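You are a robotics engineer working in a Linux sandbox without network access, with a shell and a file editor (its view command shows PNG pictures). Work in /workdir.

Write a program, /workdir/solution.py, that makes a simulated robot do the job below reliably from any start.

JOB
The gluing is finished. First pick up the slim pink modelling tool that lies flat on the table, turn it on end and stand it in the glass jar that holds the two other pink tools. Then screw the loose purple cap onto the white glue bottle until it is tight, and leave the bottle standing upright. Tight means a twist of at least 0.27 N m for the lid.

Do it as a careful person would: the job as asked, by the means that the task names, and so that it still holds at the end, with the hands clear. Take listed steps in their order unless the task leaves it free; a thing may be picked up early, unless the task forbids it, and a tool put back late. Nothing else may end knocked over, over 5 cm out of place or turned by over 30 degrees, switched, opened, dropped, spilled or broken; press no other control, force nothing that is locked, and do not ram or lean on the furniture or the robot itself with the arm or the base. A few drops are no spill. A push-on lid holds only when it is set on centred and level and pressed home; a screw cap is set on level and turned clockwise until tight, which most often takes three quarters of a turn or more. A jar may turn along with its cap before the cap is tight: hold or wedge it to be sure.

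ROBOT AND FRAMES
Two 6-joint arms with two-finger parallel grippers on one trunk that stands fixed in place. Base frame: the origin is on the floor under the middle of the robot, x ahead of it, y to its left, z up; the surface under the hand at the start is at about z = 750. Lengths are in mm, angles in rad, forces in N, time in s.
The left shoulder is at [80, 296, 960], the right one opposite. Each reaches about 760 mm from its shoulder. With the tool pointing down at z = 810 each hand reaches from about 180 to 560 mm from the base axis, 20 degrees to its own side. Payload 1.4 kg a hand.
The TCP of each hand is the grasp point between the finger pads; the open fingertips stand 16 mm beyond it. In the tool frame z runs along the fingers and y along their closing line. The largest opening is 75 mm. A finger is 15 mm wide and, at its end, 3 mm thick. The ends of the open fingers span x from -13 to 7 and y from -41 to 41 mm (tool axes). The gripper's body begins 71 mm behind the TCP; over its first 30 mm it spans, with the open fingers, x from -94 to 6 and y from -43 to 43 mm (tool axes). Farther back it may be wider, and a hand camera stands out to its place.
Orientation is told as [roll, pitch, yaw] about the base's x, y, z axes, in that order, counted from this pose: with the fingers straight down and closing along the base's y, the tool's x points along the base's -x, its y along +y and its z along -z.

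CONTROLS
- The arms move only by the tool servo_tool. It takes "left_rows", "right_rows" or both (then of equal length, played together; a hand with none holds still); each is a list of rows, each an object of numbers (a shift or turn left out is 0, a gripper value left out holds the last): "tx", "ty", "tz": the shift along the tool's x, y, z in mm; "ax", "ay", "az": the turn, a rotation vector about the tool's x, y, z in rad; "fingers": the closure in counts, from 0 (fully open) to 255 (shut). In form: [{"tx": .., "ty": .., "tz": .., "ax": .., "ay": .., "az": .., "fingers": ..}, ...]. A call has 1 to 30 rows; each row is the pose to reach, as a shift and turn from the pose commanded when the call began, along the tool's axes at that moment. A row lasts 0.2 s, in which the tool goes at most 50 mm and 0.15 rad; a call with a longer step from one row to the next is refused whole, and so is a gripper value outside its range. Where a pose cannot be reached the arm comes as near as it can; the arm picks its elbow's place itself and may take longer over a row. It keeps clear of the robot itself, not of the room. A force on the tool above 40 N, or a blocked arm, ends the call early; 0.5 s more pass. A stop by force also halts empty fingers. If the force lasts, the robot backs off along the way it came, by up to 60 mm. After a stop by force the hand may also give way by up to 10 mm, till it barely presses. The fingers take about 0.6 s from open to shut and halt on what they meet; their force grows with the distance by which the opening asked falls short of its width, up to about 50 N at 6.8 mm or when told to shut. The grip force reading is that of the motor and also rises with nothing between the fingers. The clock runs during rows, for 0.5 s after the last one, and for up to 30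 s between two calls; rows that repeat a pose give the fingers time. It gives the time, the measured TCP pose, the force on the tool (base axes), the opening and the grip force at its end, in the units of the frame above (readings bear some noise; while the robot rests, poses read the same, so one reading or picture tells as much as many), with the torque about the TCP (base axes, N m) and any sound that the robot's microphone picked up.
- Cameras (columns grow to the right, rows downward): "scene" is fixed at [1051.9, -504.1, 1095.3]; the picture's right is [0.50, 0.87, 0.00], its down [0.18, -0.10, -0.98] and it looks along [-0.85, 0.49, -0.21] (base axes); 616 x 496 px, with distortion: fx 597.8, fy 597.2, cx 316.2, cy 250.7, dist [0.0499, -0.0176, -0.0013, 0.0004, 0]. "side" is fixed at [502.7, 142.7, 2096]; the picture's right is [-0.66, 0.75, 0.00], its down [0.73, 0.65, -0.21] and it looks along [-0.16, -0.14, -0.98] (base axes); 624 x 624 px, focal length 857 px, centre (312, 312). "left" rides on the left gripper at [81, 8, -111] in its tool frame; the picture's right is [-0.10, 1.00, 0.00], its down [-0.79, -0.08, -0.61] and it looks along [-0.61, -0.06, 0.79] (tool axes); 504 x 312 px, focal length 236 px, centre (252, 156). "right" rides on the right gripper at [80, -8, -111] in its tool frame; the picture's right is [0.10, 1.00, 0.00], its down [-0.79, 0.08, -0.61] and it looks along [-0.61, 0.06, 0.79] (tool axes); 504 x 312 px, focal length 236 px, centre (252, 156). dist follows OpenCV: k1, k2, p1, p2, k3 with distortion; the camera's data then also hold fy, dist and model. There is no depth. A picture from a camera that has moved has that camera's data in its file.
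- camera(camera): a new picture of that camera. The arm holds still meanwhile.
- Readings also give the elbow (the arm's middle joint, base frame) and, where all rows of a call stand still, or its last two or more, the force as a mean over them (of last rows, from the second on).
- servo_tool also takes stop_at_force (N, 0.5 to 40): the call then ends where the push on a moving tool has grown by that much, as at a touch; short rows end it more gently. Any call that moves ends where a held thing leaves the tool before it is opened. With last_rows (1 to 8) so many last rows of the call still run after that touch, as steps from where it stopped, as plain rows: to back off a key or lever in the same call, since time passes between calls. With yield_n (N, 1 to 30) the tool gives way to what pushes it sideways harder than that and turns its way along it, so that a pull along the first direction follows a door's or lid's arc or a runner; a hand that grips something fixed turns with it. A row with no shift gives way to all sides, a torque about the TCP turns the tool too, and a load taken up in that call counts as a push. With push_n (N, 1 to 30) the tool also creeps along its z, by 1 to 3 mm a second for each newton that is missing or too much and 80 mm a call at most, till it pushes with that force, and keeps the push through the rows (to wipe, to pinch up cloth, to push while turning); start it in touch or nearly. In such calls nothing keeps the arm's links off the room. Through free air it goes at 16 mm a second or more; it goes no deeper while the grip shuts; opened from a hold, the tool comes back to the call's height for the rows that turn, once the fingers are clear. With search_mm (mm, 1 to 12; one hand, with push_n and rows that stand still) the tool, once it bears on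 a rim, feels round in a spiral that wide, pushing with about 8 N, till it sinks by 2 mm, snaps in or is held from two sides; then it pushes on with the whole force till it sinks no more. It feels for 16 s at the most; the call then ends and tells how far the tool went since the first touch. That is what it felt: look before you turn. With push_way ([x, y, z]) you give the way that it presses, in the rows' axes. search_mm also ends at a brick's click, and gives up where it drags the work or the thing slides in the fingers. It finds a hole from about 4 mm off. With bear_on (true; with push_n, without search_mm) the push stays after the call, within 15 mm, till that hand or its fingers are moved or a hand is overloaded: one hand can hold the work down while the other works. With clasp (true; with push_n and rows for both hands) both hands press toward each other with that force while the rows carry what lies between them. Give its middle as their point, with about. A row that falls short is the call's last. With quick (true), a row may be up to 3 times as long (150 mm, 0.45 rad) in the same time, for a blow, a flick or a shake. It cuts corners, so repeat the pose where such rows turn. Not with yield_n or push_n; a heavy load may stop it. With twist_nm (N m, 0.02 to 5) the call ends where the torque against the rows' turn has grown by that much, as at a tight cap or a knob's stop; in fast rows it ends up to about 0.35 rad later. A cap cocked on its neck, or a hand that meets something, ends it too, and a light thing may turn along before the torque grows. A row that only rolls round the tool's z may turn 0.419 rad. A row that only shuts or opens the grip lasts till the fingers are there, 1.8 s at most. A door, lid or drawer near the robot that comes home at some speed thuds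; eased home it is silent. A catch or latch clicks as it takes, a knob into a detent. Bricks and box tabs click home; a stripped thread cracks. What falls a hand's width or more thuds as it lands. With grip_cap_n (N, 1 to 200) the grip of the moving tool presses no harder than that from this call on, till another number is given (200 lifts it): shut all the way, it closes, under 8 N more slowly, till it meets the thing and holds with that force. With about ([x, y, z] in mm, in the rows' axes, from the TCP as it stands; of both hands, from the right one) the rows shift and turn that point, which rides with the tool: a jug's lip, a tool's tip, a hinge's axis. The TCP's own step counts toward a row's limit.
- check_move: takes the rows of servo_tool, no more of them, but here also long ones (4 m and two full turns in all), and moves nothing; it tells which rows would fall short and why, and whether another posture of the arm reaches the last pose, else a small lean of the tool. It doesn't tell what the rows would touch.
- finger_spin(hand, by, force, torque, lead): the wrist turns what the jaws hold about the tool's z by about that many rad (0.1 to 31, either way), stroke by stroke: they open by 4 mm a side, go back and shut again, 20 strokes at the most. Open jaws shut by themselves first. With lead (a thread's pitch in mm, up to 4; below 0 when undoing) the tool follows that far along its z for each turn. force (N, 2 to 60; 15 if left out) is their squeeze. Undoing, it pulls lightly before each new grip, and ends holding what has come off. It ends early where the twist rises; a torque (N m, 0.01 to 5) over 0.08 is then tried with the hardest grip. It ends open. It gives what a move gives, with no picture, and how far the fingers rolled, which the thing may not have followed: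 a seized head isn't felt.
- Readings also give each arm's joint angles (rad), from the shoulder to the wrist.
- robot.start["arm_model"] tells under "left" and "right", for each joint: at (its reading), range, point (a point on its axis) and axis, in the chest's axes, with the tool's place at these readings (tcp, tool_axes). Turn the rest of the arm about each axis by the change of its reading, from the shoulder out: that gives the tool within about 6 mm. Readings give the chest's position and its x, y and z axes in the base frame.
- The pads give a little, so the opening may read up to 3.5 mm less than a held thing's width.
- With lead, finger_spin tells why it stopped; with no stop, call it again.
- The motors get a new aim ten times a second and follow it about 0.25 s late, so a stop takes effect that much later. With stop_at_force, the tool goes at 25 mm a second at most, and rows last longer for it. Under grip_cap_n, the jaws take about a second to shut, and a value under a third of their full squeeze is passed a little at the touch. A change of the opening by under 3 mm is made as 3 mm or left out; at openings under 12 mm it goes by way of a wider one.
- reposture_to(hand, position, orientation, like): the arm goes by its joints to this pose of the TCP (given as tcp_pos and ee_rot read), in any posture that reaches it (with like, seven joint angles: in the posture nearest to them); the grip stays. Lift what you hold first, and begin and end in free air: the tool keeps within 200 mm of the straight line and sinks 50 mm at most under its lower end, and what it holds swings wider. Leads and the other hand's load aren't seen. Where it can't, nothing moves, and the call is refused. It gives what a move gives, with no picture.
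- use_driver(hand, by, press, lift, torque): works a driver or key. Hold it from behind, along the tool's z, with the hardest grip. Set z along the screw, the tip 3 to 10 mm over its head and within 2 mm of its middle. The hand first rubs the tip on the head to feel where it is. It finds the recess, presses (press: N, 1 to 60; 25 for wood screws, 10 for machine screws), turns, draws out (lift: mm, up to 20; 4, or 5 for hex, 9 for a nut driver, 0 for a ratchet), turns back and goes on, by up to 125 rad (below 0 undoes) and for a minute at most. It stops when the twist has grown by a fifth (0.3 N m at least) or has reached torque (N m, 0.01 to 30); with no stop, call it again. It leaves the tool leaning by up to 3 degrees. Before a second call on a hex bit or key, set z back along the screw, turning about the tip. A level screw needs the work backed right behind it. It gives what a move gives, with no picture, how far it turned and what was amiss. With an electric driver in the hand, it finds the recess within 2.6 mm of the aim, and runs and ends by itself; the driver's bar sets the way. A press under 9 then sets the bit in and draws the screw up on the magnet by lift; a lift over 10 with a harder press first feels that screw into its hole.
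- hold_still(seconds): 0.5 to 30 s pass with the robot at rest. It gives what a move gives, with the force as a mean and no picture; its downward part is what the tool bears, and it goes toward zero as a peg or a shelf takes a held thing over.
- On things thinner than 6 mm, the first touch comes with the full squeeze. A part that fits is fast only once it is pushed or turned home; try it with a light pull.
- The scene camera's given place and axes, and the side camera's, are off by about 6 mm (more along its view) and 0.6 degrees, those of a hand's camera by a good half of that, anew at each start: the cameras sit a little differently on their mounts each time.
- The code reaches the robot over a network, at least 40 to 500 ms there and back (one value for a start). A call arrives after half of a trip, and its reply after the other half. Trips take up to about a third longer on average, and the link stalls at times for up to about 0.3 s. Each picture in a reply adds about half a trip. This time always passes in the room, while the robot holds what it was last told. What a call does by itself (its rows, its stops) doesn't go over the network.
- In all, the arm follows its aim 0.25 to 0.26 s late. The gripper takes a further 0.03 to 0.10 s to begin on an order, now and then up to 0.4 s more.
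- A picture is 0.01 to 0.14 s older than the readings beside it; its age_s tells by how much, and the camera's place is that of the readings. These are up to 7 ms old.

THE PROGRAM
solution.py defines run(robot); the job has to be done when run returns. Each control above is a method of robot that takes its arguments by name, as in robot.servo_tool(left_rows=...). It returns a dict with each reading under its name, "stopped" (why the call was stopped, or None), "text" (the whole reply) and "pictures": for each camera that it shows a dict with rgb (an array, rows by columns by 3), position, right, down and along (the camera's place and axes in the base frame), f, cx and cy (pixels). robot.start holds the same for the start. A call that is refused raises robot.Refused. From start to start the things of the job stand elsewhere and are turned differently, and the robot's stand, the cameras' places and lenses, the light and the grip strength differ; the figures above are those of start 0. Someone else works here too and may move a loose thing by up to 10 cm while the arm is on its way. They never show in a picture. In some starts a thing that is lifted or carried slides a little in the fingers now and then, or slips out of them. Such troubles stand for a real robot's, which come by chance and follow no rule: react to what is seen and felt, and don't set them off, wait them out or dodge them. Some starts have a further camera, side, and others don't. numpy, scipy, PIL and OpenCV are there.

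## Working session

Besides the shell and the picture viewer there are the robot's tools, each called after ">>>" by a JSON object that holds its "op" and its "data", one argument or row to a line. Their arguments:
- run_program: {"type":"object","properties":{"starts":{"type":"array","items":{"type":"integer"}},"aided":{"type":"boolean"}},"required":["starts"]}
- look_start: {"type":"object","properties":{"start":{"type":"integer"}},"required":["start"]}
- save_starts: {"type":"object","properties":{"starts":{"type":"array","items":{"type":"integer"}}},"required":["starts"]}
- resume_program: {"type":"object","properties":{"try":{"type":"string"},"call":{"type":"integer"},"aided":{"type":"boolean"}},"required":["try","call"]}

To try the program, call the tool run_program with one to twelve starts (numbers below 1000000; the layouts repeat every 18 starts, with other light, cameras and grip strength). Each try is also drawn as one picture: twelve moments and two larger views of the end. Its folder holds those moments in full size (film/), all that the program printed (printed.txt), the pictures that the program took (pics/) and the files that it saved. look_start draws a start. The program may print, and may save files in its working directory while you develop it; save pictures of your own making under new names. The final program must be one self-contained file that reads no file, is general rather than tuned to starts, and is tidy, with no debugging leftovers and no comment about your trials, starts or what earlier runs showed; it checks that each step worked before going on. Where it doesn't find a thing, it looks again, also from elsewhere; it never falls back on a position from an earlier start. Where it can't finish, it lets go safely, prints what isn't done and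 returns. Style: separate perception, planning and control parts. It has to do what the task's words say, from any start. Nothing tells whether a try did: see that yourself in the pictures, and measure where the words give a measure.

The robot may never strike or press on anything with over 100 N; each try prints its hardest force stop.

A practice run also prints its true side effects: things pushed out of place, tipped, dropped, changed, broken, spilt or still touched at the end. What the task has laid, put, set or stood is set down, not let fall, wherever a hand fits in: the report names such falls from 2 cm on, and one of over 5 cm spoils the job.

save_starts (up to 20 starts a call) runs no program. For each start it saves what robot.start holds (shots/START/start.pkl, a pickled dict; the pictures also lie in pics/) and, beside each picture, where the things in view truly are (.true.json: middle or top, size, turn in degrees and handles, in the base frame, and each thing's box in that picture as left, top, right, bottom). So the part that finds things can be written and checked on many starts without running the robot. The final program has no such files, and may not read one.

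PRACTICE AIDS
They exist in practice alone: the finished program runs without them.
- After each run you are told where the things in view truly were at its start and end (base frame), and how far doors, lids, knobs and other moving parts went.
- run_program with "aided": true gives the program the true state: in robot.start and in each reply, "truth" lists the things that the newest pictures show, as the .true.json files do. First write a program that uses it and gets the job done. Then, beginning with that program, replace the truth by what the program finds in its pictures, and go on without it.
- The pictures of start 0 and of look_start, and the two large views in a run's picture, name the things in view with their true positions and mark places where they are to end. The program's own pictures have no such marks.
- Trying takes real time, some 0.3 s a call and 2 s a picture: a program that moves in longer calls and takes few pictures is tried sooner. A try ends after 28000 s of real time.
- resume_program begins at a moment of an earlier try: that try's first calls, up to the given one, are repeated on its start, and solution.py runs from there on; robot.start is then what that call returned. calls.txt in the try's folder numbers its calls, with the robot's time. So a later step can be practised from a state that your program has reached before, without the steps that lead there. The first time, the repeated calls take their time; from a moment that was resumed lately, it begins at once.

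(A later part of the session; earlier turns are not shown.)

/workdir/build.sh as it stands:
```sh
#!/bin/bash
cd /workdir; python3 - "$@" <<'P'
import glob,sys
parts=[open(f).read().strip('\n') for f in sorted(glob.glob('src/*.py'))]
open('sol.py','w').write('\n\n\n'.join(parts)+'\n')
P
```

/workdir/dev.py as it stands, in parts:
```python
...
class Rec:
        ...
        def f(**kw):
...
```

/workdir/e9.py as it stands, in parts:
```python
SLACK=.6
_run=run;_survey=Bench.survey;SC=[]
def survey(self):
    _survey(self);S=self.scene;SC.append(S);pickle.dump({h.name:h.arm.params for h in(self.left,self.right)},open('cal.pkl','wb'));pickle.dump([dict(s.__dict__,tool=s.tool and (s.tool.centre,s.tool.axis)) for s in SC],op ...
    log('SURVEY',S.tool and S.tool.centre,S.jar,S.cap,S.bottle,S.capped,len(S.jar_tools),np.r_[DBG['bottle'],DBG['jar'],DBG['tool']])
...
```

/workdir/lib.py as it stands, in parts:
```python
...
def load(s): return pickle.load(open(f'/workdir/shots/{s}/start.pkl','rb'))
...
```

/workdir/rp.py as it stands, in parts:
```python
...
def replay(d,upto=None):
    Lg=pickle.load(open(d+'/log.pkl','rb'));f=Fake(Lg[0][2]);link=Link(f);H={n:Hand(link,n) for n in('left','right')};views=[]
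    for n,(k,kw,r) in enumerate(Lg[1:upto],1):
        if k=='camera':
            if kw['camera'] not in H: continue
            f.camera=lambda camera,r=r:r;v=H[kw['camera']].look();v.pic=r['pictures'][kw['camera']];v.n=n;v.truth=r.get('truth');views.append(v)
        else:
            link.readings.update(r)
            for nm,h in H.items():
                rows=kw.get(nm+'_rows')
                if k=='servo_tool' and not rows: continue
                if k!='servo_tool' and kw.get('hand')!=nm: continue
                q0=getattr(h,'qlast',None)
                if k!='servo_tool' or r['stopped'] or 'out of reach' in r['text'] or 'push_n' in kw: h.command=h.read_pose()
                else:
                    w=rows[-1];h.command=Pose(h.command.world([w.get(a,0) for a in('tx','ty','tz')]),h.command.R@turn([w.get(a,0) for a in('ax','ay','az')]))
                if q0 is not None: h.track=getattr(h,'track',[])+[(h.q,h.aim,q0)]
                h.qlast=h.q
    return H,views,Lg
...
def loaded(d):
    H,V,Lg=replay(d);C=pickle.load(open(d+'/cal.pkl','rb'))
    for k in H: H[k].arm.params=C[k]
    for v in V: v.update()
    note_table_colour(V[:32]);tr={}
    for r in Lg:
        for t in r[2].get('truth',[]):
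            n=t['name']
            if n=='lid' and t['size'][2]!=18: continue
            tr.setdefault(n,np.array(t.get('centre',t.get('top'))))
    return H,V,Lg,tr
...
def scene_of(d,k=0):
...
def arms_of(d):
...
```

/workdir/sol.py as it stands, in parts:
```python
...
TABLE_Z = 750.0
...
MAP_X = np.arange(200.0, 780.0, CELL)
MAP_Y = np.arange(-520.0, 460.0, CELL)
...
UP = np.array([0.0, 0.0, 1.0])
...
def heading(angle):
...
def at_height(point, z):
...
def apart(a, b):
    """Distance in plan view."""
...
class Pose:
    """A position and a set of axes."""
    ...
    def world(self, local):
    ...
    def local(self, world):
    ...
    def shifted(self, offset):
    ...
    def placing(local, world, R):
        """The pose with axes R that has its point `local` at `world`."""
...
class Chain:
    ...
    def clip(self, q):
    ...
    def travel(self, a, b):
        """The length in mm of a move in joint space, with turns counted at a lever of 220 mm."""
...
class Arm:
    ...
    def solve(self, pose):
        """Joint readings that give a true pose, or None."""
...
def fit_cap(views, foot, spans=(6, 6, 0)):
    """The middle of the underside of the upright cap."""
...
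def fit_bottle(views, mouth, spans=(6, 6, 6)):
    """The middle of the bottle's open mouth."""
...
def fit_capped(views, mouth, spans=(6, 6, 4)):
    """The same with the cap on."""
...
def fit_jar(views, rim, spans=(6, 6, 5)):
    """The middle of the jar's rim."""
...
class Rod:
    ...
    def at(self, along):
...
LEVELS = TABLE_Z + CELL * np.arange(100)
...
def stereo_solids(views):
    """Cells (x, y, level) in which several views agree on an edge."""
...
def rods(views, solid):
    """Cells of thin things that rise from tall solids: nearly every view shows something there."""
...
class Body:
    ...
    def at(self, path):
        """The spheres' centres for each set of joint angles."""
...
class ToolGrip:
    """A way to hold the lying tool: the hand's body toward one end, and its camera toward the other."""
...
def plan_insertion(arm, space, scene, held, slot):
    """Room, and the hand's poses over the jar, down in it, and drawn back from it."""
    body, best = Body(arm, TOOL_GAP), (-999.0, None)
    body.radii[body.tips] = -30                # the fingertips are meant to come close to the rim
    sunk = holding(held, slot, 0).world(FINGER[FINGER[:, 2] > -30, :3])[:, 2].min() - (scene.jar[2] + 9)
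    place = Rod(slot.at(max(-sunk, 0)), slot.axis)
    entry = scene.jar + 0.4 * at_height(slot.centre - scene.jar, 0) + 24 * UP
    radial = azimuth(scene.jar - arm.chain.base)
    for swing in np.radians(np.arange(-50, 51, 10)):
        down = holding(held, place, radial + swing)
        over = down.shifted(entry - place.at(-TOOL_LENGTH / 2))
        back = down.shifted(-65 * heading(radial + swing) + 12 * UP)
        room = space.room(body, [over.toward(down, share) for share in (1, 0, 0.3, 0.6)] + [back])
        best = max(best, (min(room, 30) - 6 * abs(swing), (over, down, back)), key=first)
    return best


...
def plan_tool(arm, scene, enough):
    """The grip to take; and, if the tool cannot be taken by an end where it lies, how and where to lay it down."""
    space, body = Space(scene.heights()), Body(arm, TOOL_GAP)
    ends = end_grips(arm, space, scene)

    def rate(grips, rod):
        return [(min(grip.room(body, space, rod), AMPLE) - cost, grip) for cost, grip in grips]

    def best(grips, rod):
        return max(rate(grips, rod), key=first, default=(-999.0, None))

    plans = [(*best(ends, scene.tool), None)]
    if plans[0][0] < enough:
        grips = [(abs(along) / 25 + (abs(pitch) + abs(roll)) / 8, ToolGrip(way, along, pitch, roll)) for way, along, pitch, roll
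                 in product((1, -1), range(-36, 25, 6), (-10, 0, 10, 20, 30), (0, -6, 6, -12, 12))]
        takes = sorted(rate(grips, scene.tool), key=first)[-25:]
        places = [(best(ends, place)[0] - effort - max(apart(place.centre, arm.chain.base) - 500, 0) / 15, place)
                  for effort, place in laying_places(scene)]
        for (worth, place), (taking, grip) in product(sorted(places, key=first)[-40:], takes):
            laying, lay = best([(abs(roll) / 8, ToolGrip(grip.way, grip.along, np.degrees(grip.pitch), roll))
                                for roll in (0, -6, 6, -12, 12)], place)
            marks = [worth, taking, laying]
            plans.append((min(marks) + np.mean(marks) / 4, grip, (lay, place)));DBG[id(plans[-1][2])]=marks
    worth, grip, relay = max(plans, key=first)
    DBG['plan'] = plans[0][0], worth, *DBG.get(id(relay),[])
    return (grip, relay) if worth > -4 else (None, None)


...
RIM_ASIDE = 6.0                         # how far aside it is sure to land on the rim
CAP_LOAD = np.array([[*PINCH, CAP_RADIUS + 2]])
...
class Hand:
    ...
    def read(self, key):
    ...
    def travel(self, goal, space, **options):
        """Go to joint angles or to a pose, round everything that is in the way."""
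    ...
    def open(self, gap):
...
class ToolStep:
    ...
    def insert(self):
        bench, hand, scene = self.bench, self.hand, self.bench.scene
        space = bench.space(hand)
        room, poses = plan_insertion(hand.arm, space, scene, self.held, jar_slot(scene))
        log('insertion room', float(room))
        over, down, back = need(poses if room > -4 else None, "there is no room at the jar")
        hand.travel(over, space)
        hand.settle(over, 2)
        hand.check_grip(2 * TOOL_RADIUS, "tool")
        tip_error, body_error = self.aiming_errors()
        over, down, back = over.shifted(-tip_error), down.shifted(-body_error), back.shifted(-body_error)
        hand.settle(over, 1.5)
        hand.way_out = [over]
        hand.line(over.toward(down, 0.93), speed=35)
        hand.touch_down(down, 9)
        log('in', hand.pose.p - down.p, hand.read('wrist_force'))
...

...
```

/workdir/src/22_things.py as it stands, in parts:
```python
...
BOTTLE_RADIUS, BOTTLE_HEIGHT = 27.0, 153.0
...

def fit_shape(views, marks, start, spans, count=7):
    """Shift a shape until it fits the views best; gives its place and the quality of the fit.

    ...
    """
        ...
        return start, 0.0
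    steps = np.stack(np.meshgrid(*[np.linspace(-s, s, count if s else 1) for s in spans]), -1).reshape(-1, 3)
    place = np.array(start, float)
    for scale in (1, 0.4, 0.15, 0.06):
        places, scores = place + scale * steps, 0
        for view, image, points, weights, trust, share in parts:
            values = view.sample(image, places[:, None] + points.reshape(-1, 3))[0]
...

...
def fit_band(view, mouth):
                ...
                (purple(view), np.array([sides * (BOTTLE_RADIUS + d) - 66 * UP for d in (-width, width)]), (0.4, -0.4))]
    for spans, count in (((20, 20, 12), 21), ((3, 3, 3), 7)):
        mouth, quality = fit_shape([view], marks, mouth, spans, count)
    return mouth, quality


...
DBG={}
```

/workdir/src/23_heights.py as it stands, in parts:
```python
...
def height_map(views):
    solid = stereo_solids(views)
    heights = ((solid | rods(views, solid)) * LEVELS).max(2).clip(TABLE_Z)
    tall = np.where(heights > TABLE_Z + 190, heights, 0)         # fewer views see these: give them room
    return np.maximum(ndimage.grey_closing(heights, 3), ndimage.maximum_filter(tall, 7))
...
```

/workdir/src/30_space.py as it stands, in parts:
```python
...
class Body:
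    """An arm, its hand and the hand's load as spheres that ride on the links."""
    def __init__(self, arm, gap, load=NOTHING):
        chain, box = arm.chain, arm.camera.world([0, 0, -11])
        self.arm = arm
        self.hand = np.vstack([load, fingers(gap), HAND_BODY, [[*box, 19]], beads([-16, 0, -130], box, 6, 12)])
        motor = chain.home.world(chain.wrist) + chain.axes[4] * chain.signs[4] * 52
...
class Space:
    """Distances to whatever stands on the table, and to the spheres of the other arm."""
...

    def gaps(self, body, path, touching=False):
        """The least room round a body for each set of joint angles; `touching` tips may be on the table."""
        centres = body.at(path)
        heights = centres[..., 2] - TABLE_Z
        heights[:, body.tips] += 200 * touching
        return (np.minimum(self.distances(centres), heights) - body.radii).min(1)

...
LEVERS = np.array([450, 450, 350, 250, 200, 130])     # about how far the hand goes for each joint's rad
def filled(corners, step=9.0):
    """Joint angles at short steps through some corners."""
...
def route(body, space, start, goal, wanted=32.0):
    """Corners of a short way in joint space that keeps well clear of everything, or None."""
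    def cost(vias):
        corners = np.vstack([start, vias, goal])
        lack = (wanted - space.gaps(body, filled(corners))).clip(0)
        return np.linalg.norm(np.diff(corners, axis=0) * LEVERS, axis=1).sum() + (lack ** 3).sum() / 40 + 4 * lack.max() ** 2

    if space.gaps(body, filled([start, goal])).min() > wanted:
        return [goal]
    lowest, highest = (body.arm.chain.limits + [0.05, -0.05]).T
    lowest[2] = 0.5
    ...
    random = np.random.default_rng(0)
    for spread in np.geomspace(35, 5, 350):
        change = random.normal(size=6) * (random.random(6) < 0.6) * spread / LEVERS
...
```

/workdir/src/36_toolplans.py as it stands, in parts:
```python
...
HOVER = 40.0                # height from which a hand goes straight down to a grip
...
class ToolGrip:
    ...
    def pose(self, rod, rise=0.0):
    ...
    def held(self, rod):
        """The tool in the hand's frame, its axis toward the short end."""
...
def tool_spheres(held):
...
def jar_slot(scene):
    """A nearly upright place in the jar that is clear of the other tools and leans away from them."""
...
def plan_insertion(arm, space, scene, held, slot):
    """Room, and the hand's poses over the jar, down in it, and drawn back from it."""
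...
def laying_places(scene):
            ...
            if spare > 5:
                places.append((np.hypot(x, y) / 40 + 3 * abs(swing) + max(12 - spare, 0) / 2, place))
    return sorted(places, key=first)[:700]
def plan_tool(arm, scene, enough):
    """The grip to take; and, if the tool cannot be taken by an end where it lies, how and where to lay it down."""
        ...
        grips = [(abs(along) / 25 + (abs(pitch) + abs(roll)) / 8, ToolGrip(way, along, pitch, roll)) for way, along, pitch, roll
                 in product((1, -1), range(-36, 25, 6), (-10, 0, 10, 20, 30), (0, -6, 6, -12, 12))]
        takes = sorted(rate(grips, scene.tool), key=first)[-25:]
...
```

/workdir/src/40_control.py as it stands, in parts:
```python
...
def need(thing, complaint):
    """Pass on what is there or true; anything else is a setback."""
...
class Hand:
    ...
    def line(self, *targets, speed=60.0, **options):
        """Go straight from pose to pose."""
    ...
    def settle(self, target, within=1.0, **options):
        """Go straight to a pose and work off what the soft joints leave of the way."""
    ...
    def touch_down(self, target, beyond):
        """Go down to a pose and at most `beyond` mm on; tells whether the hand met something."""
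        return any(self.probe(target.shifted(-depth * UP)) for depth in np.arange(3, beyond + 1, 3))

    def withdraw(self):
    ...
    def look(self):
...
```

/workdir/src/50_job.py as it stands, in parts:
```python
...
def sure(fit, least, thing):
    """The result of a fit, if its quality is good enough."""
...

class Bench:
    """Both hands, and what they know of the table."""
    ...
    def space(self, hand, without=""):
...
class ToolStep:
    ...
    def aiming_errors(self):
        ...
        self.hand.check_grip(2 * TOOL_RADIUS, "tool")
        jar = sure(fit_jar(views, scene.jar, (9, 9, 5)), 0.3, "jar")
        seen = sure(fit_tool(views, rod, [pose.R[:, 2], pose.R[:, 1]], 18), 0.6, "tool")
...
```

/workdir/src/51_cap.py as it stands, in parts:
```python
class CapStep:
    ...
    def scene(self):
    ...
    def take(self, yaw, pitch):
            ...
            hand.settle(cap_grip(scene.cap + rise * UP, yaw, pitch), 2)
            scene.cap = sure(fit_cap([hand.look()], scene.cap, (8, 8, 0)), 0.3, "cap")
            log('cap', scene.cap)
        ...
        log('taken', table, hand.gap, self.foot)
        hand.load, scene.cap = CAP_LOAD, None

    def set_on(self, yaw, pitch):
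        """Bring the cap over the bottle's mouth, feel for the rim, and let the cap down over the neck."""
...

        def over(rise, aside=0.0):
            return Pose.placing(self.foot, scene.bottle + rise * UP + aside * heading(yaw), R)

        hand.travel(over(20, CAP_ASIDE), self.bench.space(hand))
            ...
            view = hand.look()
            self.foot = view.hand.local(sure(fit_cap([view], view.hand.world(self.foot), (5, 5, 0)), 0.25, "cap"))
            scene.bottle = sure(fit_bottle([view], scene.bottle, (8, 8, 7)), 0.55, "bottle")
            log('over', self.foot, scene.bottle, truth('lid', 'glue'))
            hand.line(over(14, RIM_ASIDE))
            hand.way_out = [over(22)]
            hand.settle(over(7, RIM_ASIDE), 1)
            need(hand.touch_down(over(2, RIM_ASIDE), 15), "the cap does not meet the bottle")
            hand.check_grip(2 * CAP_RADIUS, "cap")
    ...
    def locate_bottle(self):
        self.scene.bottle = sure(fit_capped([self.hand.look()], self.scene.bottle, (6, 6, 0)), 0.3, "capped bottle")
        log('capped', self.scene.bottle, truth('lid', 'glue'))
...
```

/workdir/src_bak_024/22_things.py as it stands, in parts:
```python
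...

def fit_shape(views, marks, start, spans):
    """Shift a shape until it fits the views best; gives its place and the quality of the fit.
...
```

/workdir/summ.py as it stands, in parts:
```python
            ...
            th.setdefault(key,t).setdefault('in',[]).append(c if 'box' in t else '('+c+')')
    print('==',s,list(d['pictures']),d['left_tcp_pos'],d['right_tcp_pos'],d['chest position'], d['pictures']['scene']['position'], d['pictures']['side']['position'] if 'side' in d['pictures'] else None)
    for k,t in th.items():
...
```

View /workdir/v/a.png

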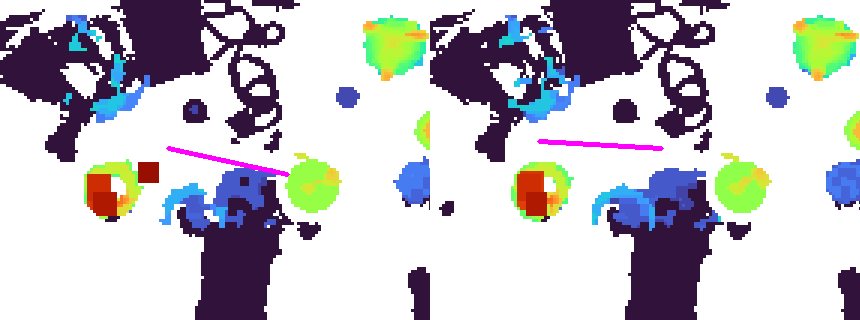

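```bash
cd /workdir && cat > t17.py <<'P'
from rp import *
import re,glob
def nums(l): return [float(x) for x in re.findall(r'-?\d+\.?\d*',l)]
for d in sorted(glob.glob('runs/025_start*'))+['runs/024_start10','runs/024_start15','runs/024_start22']:
    T=open(d+'/full.txt').read().split('\n');ov=[l for l in T if ' over [' in l]
    if not ov: continue
    H,V,Lg,tr=loaded(d);n=int(ov[0].split()[0]);v=[v for v in V if v.n==n][0];x=nums(ov[0]);foot=np.array(x[1:4]);m=np.array(x[4:7])
    if '025' in d:
        rim=nums([l for l in T if ' rim [' in l][0])[3];sunk=np.array(nums([l for l in T if ' dab [' in l][-1])[4:6])+m[:2]
    else:
        y=nums([l for l in T if ' set ' in l][0]);rim=y[1];sunk=np.array(y[2:4])+m[:2]
    glu=lambda v:np.array([t['centre'] for t in v.truth if t['name']=='glue bottle'][0])[:2]
    nx=[w for w in V if w.n>n][0];moved=glu(nx)-glu(v)
    m2,q2=fit_bottle([v],m+rim*UP,(8,8,0));m3,q3=fit_bottle([v],m+rim*UP/2,(8,8,0))
    print(d[5:],'rim',rim,'moved',moved,'err free',sunk-moved-m[:2],'err fixed',sunk-moved-m2[:2],'%.2f'%q2,'half',sunk-moved-m3[:2])
P
OMP_NUM_THREADS=1 python3 t17.py & cat > t18.py <<'P'
from rp import *
import glob,os
for d in sorted(glob.glob('runs/025_start*')):
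    H,V,Lg,tr=loaded(d);V=V[:32];solid=stereo_solids(V);pickle.dump((solid,rods(V,solid)),open(d+'/solid.pkl','wb'))
P
OMP_NUM_THREADS=1 python3 t18.py; wait
```

```text
025_start19 rim 1.7 moved [ 1. -1.] err free [-4.6 -1.5] err fixed [-4.6 -1.5] 0.49 half [-4.76 -1.5 ]
025_start2 rim 8.3 moved [2. 3.] err free [-0.5  0.3] err fixed [-0.66  0.3 ] 0.74 half [-0.5  0.3]
025_start3 rim 5.7 moved [2. 0.] err free [-1.7 -2.8] err fixed [-1.86 -2.56] 0.91 half [-1.7  -2.64]
025_start6 rim 3.8 moved [2. 1.] err free [-1.9 -2. ] err fixed [-1.74 -1.76] 1.02 half [-1.74 -1.84]
025_start7 rim -2.7 moved [2. 0.] err free [-2.2 -1.2] err fixed [-2.2 -1.2] 0.66 half [-2.2 -1.2]
024_start10 rim 2.19 moved [2. 2.] err free [-2.  -2.5] err fixed [-2.   -2.26] 0.90 half [-2.   -2.34]
024_start15 rim -1.77 moved [0. 0.] err free [ 0.8 -1.9] err fixed [ 0.64 -2.06] 0.85 half [ 0.64 -2.06]
024_start22 rim 3.11 moved [ -4. -30.] err free [ 5.4 31.7] err fixed [ 5.08 31.86] 0.83 half [ 5.08 31.86]
```

```bash
cd /workdir && cat > t19.py <<'P'
from rp import *
import glob
ims=[]
for d in sorted(glob.glob('runs/025_start*')):
    solid,rod=pickle.load(open(d+'/solid.pkl','rb'));A=solid|rod
    cnt=ndimage.uniform_filter(A.astype(np.float32),(5,5,7))*175
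    hi=A&(LEVELS>TABLE_Z+100)
    lab,n=ndimage.label(ndimage.binary_dilation(A,np.ones((3,3,3))),np.ones((3,3,3)));sz=np.bincount(lab[A])
    out=[]
    for l in np.unique(lab[hi]):
        c=np.argwhere(A&(lab==l));out.append((int(sz[l]),int(MAP_X[0]+4*c[:,0].mean()),int(MAP_Y[0]+4*c[:,1].mean()),int(750+4*c[:,2].max())))
    print(d[5:],sorted(out))
P
OMP_NUM_THREADS=1 python3 t19.py
```

```text
025_start19 [(2, 364, 214, 942), (70, 486, -209, 978), (730, 382, 174, 922), (932, 486, -207, 946), (2058, 300, 169, 918), (2066, 484, 35, 906)]
025_start2 [(1, 220, 32, 882), (1, 544, -268, 878), (35, 533, -278, 942), (48, 543, -256, 982), (63, 456, 419, 854), (918, 532, -257, 926), (1206, 447, 152, 914), (2511, 535, -5, 906), (2678, 345, 119, 922)]
025_start22 [(1, 468, -204, 982), (15, 496, -267, 974), (799, 484, -251, 934), (1016, 405, 179, 918), (2263, 485, -1, 906), (2434, 297, 123, 922)]
025_start3 [(9, 560, -277, 926), (58, 538, -266, 978), (840, 530, -262, 942), (1049, 439, 154, 922), (2205, 532, -7, 906), (2523, 345, 119, 922)]
025_start6 [(9, 537, -233, 926), (1030, 436, 197, 922), (1211, 533, -210, 978), (2396, 344, 167, 918), (2433, 535, 35, 910)]
025_start7 [(1, 548, -284, 910), (14, 537, -273, 938), (864, 540, -253, 978), (1349, 477, 183, 918), (2366, 539, 2, 910), (2664, 349, 123, 918)]
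```

```bash
cd /workdir && cat > t20.py <<'P'
# qualities of fits started at wrong places
from rp import *
import re,glob
def nums(l): return [float(x) for x in re.findall(r'-?\d+\.?\d*',l)]
rng=np.random.default_rng(0)
def probe(name,f,p,out):
    good=f(p);bad=[]
    for r in (12,16,20,25,30,40,60,90):
        for k in range(5):
            x,q=f(good[0]+r*heading(rng.random()*7))
            e=apart(x,good[0])
            if e>2.5: bad.append((round(q,2),round(e)))
    out.append('%s %.2f %s'%(name,good[1],sorted(bad)[::-1][:4]))
for d in sorted(glob.glob('runs/025_start*')):
    T=open(d+'/full.txt').read().split('\n');H,V,Lg,tr=loaded(d);at=lambda n:[v for v in V if v.n==n][0];out=[]
    for l in [l for l in T if ' over [' in l][:1]:
        x=nums(l);v=at(x[0]);probe('bottle',lambda p:fit_bottle([v],p,(8,8,5)),np.array(x[4:7]),out)
    for l in [l for l in T if ' cap [' in l][:1]:
        x=nums(l);v=at(x[0]);probe('cap',lambda p:fit_cap([v],p,(8,8,0)),np.array(x[1:4]),out)
    for l in [l for l in T if ' capped [' in l][:1]:
        x=nums(l);v=at(x[0]);probe('capped',lambda p:fit_capped([v],p,(6,6,0)),np.array(x[1:4]),out)
    for l in [l for l in T if ' errors [' in l][:1]:
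        x=nums(l);vs=[v for v in V if v.n<=x[0]][-3:];probe('jar',lambda p:fit_jar(vs,p,(9,9,5)),scene_of(d).jar,out)
    print(d[5:],*out,sep='\n   ')
    # heights of carries
    H2,_,_=replay(d,2);C=pickle.load(open(d+'/cal.pkl','rb'));z=[]
    for n,(k,kw,r) in enumerate(Lg):
        if k=='servo_tool' and 'right_rows' in kw and 5<r['right_finger_gap']<10 and len(kw['right_rows'])>12: z.append((n,len(kw['right_rows']),round(r['right_tcp_pos'][2])))
    print('   ',z)
P
OMP_NUM_THREADS=1 python3 t20.py
```

```text
025_start19
   bottle 0.50 [(0.3, 3), (0.28, 3), (0.26, 3), (0.24, 3)]
   cap 0.69 [(0.22, 3), (0.21, 3), (0.17, 49), (0.15, 5)]
   capped 0.40 [(0.2, 87), (0.08, 14), (0.08, 14), (0.08, 10)]
   jar 0.44 [(0.36, 5), (0.36, 4), (0.28, 7), (0.26, 5)]
    [(79, 16, 813), (174, 30, 1144), (186, 21, 904)]
025_start2
   bottle 0.90 [(0.51, 27), (0.47, 6), (0.34, 3), (0.33, 28)]
   cap 0.74 [(0.18, 4), (0.16, 5), (0.13, 92), (0.13, 6)]
   capped 0.48 [(0.2, 35), (0.2, 4), (0.19, 35), (0.18, 35)]
   jar 0.78 [(0.69, 3), (0.66, 4), (0.63, 6), (0.54, 8)]
    [(77, 20, 805), (92, 30, 1140), (93, 30, 1094), (103, 21, 895)]
025_start22
    [(81, 30, 993)]
025_start3
   bottle 1.02 [(0.5, 28), (0.5, 27), (0.47, 87), (0.24, 27)]
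   cap 0.72 [(0.28, 3), (0.22, 3), (0.17, 88), (0.16, 5)]
   capped 0.50 [(0.23, 3), (0.12, 6), (0.09, 21), (0.09, 18)]
   jar 0.65 [(0.6, 3), (0.56, 5), (0.55, 5), (0.54, 6)]
    [(80, 16, 816), (98, 30, 968), (111, 21, 906)]
025_start6
   bottle 1.07 [(0.38, 3), (0.24, 28), (0.24, 4), (0.22, 28)]
   cap 0.72 [(0.3, 3), (0.26, 3), (0.2, 4), (0.19, 91)]
   capped 0.59 [(0.18, 35), (0.17, 6), (0.15, 44), (0.15, 39)]
   jar 0.73 [(0.64, 4), (0.59, 5), (0.58, 6), (0.57, 6)]
    [(82, 19, 809), (97, 30, 1260), (98, 14, 1017), (112, 21, 906)]
025_start7
   bottle 0.69 [(0.19, 8), (0.18, 37), (0.18, 27), (0.16, 27)]
   cap 0.65 [(0.27, 3), (0.21, 3), (0.15, 5), (0.12, 7)]
   capped 0.49 [(0.18, 47), (0.17, 41), (0.17, 33), (0.15, 7)]
   jar 0.77 [(0.71, 3), (0.69, 3), (0.66, 3), (0.61, 4)]
    [(78, 14, 804), (95, 30, 1287), (96, 30, 1217), (97, 14, 996), (107, 21, 881)]
```

```bash
cd /workdir && python3 - <<'P'
def sub(f,a,b):
    s=open(f).read(); assert s.count(a)==1,(f,a,s.count(a)); open(f,'w').write(s.replace(a,b))
f='src/22_things.py'
sub(f,'def fit_shape(views, marks, start, spans, count=7):','def fit_shape(views, marks, start, spans):')
sub(f,'''    steps = np.stack(np.meshgrid(*[np.linspace(-s, s, count if s else 1) for s in spans]), -1).reshape(-1, 3)
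    place = np.array(start, float)
    for scale in (1, 0.4, 0.15, 0.06):
        places, scores = place + scale * steps, 0
''','''    place, counts = np.array(start, float), np.ceil(np.array(spans) / 2)
    for step in (2, 0.8, 0.3, 0.12):
        places = place + step * np.stack(np.meshgrid(*[np.arange(-n, n + 1) for n in counts]), -1).reshape(-1, 3)
        counts, scores = counts.clip(0, 3), 0
''')
sub(f,'''    for spans, count in (((20, 20, 12), 21), ((3, 3, 3), 7)):
        mouth, quality = fit_shape([view], marks, mouth, spans, count)
    return mouth, quality
''','''    for spans in ((20, 20, 12), (4, 4, 4)):
        mouth, quality = fit_shape([view], marks, mouth, spans)
    return mouth, quality
''')
f='src/23_heights.py'
sub(f,'''    heights = ((solid | rods(views, solid)) * LEVELS).max(2).clip(TABLE_Z)
''','''    solid |= rods(views, solid)
    groups = ndimage.label(ndimage.maximum_filter(solid, 3), np.ones((3, 3, 3)))[0]
    solid &= np.bincount(groups[solid], minlength=groups.max() + 1)[groups] > 3
    heights = (solid * LEVELS).max(2).clip(TABLE_Z)
''')
f='src/30_space.py'
sub(f,'''    """Corners of a short way in joint space that keeps well clear of everything, or None."""
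    def cost(vias):
        corners = np.vstack([start, vias, goal])
        lack = (wanted - space.gaps(body, filled(corners))).clip(0)
        return np.linalg.norm(np.diff(corners, axis=0) * LEVERS, axis=1).sum() + (lack ** 3).sum() / 40 + 4 * lack.max() ** 2

    if space.gaps(body, filled([start, goal])).min() > wanted:
        return [goal]
''','''    """Corners of a short and low way in joint space that keeps well clear of everything, or None."""
    def cost(vias):
        corners = np.vstack([start, vias, goal])
        centres = body.at(filled(corners))
        lack, heights = (wanted - space.least_gaps(body, centres)).clip(0), centres[:, 0, 2]
        length = np.linalg.norm(np.diff(corners, axis=0) * LEVERS, axis=1).sum()
        return length + 3 * heights.max() + (lack ** 3).sum() / 60 + 3 * lack.max() ** 2

    if not body.loaded and space.gaps(body, filled([start, goal])).min() > wanted:
        return [goal]
''')
sub(f,'''    def gaps(self, body, path, touching=False):
        """The least room round a body for each set of joint angles; `touching` tips may be on the table."""
        centres = body.at(path)
        heights''','''    def gaps(self, body, path, touching=False):
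        """The least room round a body for each set of joint angles; `touching` tips may be on the table."""
        return self.least_gaps(body, body.at(path), touching)

    def least_gaps(self, body, centres, touching=False):
        heights''')
sub(f,'        self.arm = arm\n        self.hand = np.vstack','        self.arm, self.loaded = arm, len(load) > 0\n        self.hand = np.vstack')
sub(f,'for spread in np.geomspace(35, 5, 350):','for spread in np.geomspace(45, 5, 1500 if body.loaded else 350):')
f='src/36_toolplans.py'
sub(f,'''in product((1, -1), range(-36, 25, 6), (-10, 0, 10, 20, 30), (0, -6, 6, -12, 12))]''','''in product((1, -1), range(-36, 25, 6), (-10, 0, 10, 20, 30, 45), (0, -6, 6, -12, 12, -20, 20, -28, 28))]''')
sub(f,"places.append((np.hypot(x, y) / 40 +","places.append((np.hypot(x, y) / 40 + max(np.hypot(x, y) - 110, 0) / 20 +")
f='src/40_control.py'
sub(f,'''        return any(self.probe(target.shifted(-depth * UP)) for depth in np.arange(3, beyond + 1, 3))
''','''        for depth in np.arange(3, beyond + 1, 3):
            height = self.pose.p[2]
            if self.probe(target.shifted(-depth * UP)) and self.pose.p[2] > height - 1.5:
                return True
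        return False
''')
f='src/51_cap.py'
sub(f,'''            scene.cap = sure(fit_cap([hand.look()], scene.cap, (8, 8, 0)), 0.3, "cap")''','''            scene.cap = confirmed(scene.cap, fit_cap([hand.look()], scene.cap, (24, 24, 0)), 0.25, "cap")''')
sub(f,'''        hand.load, scene.cap = CAP_LOAD, None
''','''        hand.load, scene.cap = CAP_LOAD, None
        scene.bottle = at_height(scene.bottle, TABLE_Z + table + BOTTLE_HEIGHT)
''')
sub(f,'''        def over(rise, aside=0.0):
            return Pose.placing(self.foot, scene.bottle + rise * UP + aside * heading(yaw), R)
''','''        def over(rise, back=0.0, aside=0.0):
            offset = rise * UP + back * heading(yaw) + aside * heading(yaw + np.pi / 2)
            return Pose.placing(self.foot, scene.bottle + offset, R)
''')
sub(f,'''            self.foot = view.hand.local(sure(fit_cap([view], view.hand.world(self.foot), (5, 5, 0)), 0.25, "cap"))
            scene.bottle = sure(fit_bottle([view], scene.bottle, (8, 8, 7)), 0.55, "bottle")
''','''            self.foot = view.hand.local(sure(fit_cap([view], view.hand.world(self.foot), (8, 8, 0)), 0.25, "cap"))
            mouth = confirmed(scene.bottle, fit_bottle([view], scene.bottle, (36, 36, 6)), 0.3, "bottle")
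            scene.bottle = at_height(mouth, scene.bottle[2])
''')
sub(f,'hand.line(over(14, RIM_ASIDE))','hand.line(over(14, aside=RIM_ASIDE))')
sub(f,'hand.settle(over(7, RIM_ASIDE), 1)','hand.settle(over(8, aside=RIM_ASIDE), 1)')
sub(f,'hand.touch_down(over(2, RIM_ASIDE), 15)','hand.touch_down(over(4, aside=RIM_ASIDE), 18)')
sub(f,'''self.scene.bottle = sure(fit_capped([self.hand.look()], self.scene.bottle, (6, 6, 0)), 0.3, "capped bottle")''',
'''fit = fit_capped([self.hand.look()], self.scene.bottle, (14, 14, 0))
        self.scene.bottle = confirmed(self.scene.bottle, fit, 0.28, "capped bottle")''')
f='src/50_job.py'
sub(f,'''class Bench:''','''def confirmed(expected, fit, least, thing):
    """The same for a thing that must still be about where it was."""
    found = sure(fit, least, thing)
    need(apart(found, expected) < 16, f"the {thing} has moved")
    return found


class Bench:''')
sub(f,'jar = sure(fit_jar(views, scene.jar, (9, 9, 5)), 0.3, "jar")','jar = confirmed(scene.jar, fit_jar(views, scene.jar, (24, 24, 4)), 0.3, "jar")')
P
sh build.sh; OMP_NUM_THREADS=1 python3 t15.py | cut -c1-150 | grep -v "^30"; cat > t21.py <<'P'
from rp import *
import glob
for d in sorted(glob.glob('runs/025_start*')):
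    S=scene_of(d);arm=arms_of(d)['right'].arm;space=Space(S.heights())
    t=time.time();g,relay=plan_tool(arm,S,6);o=[d[9:],'%.0fs'%(time.time()-t),np.array(DBG['plan']).round(1)]
    def show(held,a,b):
        body=Body(arm,8,tool_spheres(held));t=time.time();q0=arm.solve(a);p=route(body,space,q0,arm.solve(b));P=filled([q0,*p]);G=space.gaps(body,P)
        return 'n%d top%.0f gap%.0f(%.0f,%.0f) %.0fs'%(len(P),max(arm.pose(q).p[2] for q in P),G.min(),G[0],G[-1],time.time()-t)
    if relay:
        o.append(show(g.held(S.tool),g.pose(S.tool,HOVER),relay[0].pose(relay[1],HOVER)));S.tool=relay[1];g,relay=plan_tool(arm,S,0)
    room,(over,_,_)=plan_insertion(arm,space,S,g.held(S.tool),jar_slot(S));o.append(show(g.held(S.tool),g.pose(S.tool,HOVER),over));print(*o)
P
OMP_NUM_THREADS=1 python3 t21.py
```

```text
runs/024_start15 [435.  23. 903.] [14.92  7.04 -2.42] 0.43488542204722763
10 ['0/0.44', '0/0.43', '0/0.44', '0/0.44', '0/0.44', '0/0.44', '0/0.43', '0/0.43', '0/0.44', '0/0.43', '0/0.44', '0/0.44']
15 ['0/0.44', '0/0.44', '0/0.44', '0/0.44', '0/0.44', '0/0.43', '0/0.44', '0/0.43', '0/0.44', '0/0.44', '0/0.44', '0/0.43']
20 ['0/0.44', '0/0.43', '0/0.44', '0/0.44', '0/0.44', '0/0.44', '0/0.44', '0/0.43', '6/0.39', '0/0.43', '0/0.44', '0/0.43']
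25 ['0/0.43', '0/0.44', '0/0.43', '0/0.44', '0/0.44', '0/0.43', '0/0.43', '0/0.44', '0/0.44', '0/0.44', '0/0.43', '0/0.44']
runs/024_start10 [478. 115. 903.] [ 6.28  8.94 -2.86] 0.40225759483873846
10 ['0/0.40', '4/0.40', '1/0.40', '3/0.40', '4/0.40', '2/0.40', '2/0.40', '3/0.40', '3/0.40', '3/0.40', '4/0.40', '1/0.40']
15 ['4/0.40', '3/0.40', '3/0.40', '3/0.40', '3/0.40', '4/0.40', '3/0.40', '1/0.40', '1/0.40', '2/0.40', '1/0.40', '4/0.40']
20 ['1/0.40', '2/0.40', '1/0.40', '4/0.40', '4/0.40', '3/0.40', '2/0.40', '4/0.40', '4/0.40', '3/0.40', '4/0.40', '4/0.40']
25 ['5/0.40', '1/0.40', '0/0.40', '2/0.40', '1/0.40', '5/0.40', '5/0.40', '3/0.40', '1/0.40', '2/0.40', '5/0.40', '0/0.40']
start19 0s [10.5 10.5] n72 top1014 gap6(20,6) 5s
start2 0s [8.3 8.3] n87 top1069 gap-6(15,-6) 6s
start22 7s [-30.5   6.2   5.6   5.3   4.8] n28 top823 gap3(4,3) 2s n98 top1003 gap-2(9,-2) 8s
start3 0s [11.2 11.2] n80 top1037 gap-6(19,-6) 6s
start6 0s [9.3 9.3] n78 top1071 gap-6(15,-6) 5s
start7 0s [10.5 10.5] n84 top1062 gap-6(19,-6) 7s
```

```bash
cd /workdir && python3 - <<'P'
def sub(f,a,b):
    s=open(f).read(); assert s.count(a)==1,(f,a,s.count(a)); open(f,'w').write(s.replace(a,b))
sub('src/50_job.py','''        hand.travel(over, space)
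''','''        hand.travel(over.shifted(JAR_HOVER * UP), space)
''')
sub('src/36_toolplans.py','''for share in (1, 0, 0.3, 0.6)] + [back])''','''for share in (1, 0, 0.3, 0.6)]
                          + [back, over.shifted(JAR_HOVER * UP)])''')
sub('src/36_toolplans.py','''AMPLE =''','''JAR_HOVER = 30.0            # and from which it goes down to where the tool hangs over the jar
AMPLE =''')
sub('src/50_job.py','hand.way_out = [over]\n','hand.way_out = [over, over.shifted(JAR_HOVER * UP)]\n')
sub('e9.py','SLACK=.6','SLACK=1')
sub('e9.py','SC.append(S)','SC.append(__import__("copy").deepcopy(dict(S.__dict__,tool=S.tool and (S.tool.centre,S.tool.axis))))')
sub('e9.py','[dict(s.__dict__,tool=s.tool and (s.tool.centre,s.tool.axis)) for s in SC]','SC')
P
sh build.sh; sed -i 's/g.pose(S.tool,HOVER),over));print/g.pose(S.tool,HOVER),over.shifted(30*UP)));print(room,end=" ");print/' t21.py; OMP_NUM_THREADS=1 python3 t21.py; OMP_NUM_THREADS=1 python3 t9.py; cat sol.py dev.py e9.py > solution.py
```

```text
19.44755491415923 start19 0s [10.5 10.5] n62 top1033 gap20(21,20) 4s
17.79764515029235 start2 0s [8.3 8.3] n68 top1051 gap13(16,13) 5s
10.548793164891652 start22 7s [-30.5   6.2   5.6   5.3   4.8] n28 top823 gap3(4,3) 2s n89 top1076 gap9(9,14) 7s
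20.202546654808952 start3 0s [11.2 11.2] n70 top1049 gap9(20,9) 5s
21.20992067390106 start6 0s [9.3 9.3] n71 top1038 gap16(16,16) 5s
19.767892418969108 start7 0s [10.5 10.5] n73 top1048 gap13(19,13) 5s
0 8.3s [-20.1   10.32   8.68   8.06  10.37] (1, -36, 0.0, -20.0) (array([-20., -70.]), 78) -12.000000000000002
1 7.2s [-31.77   8.04   6.21   8.3    7.5 ] (1, -30, 0.0, -20.0) (array([-20., -80.]), 78) -12.000000000000002
4 7.6s [-2.24  8.91  6.75  7.99 11.25] (1, -36, 10.0, -6.0) (array([-30., -60.]), 78) -6.000000000000001
5 7.0s [-1.63 10.4   8.64  8.24  9.13] (1, -30, 0.0, -20.0) (array([-20., -80.]), 78) -6.000000000000001
10 7.7s [-17.5   10.82   8.66   8.86   8.64] (1, -30, 0.0, -12.0) (array([-20., -80.]), 87) -6.000000000000001
15 9.1s [1.41 8.   8.19 6.06 8.94] (1, -30, 0.0, -28.0) (array([-20., -80.]), 77) -12.000000000000002
20 8.8s [-18.41   9.75   7.76   8.06   7.97] (1, -36, 0.0, -20.0) (array([-20., -70.]), 88) -6.000000000000001
27 7.9s [-28.36   9.65   7.49   7.47  11.25] (1, -36, 0.0, -20.0) (array([-20., -70.]), 88) -6.000000000000001
```

```bash
cd /workdir && python3 - <<'P'
def sub(f,a,b):
    s=open(f).read(); assert s.count(a)==1,(f,a,s.count(a)); open(f,'w').write(s.replace(a,b))
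sub('src/36_toolplans.py','''        grips = [(abs(along) / 25 + (abs(pitch) + abs(roll)) / 8, ToolGrip(way, along, pitch, roll)) for way, along, pitch, roll
                 in product(''','''        grips = [(abs(along) / 25 + abs(pitch) / 8 + roll ** 2 / 75, ToolGrip(way, along, pitch, roll)) for way, along, pitch, roll
                 in product(''')
P
sh build.sh; OMP_NUM_THREADS=1 python3 t9.py | cut -c1-120; cat sol.py dev.py e9.py > solution.py
```

```text
0 8.7s [-20.1    9.06   8.68   6.9   10.37] (1, -36, 0.0, -12.0) (array([-20., -70.]), 78) -12.000000000000002
1 7.9s [-31.77   7.87   6.21   6.28   7.5 ] (1, -30, 0.0, -12.0) (array([-20., -80.]), 78) -12.000000000000002
4 7.9s [-2.24  8.94  6.75  8.26 11.25] (1, -36, 10.0, -6.0) (array([-30., -60.]), 78) -6.000000000000001
5 7.1s [-1.63 10.16  7.8   9.36 11.25] (1, -36, 0.0, -6.0) (array([-20., -70.]), 78) -6.000000000000001
10 7.4s [-17.5   10.71   8.44   8.44  10.46] (1, -30, 0.0, -12.0) (array([-20., -80.]), 77) -6.000000000000001
15 8.4s [ 1.41  7.9   5.9   7.53 10.5 ] (1, -36, 0.0, -12.0) (array([-20., -70.]), 77) -12.000000000000002
20 8.6s [-18.41   9.36   7.76   7.43   7.97] (1, -36, 0.0, -12.0) (array([-20., -70.]), 88) -6.000000000000001
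27 7.9s [-28.36   7.65   7.49   7.55   5.9 ] (1, -36, 10.0, -6.0) (array([-20., -70.]), 88) -12.000000000000002
```

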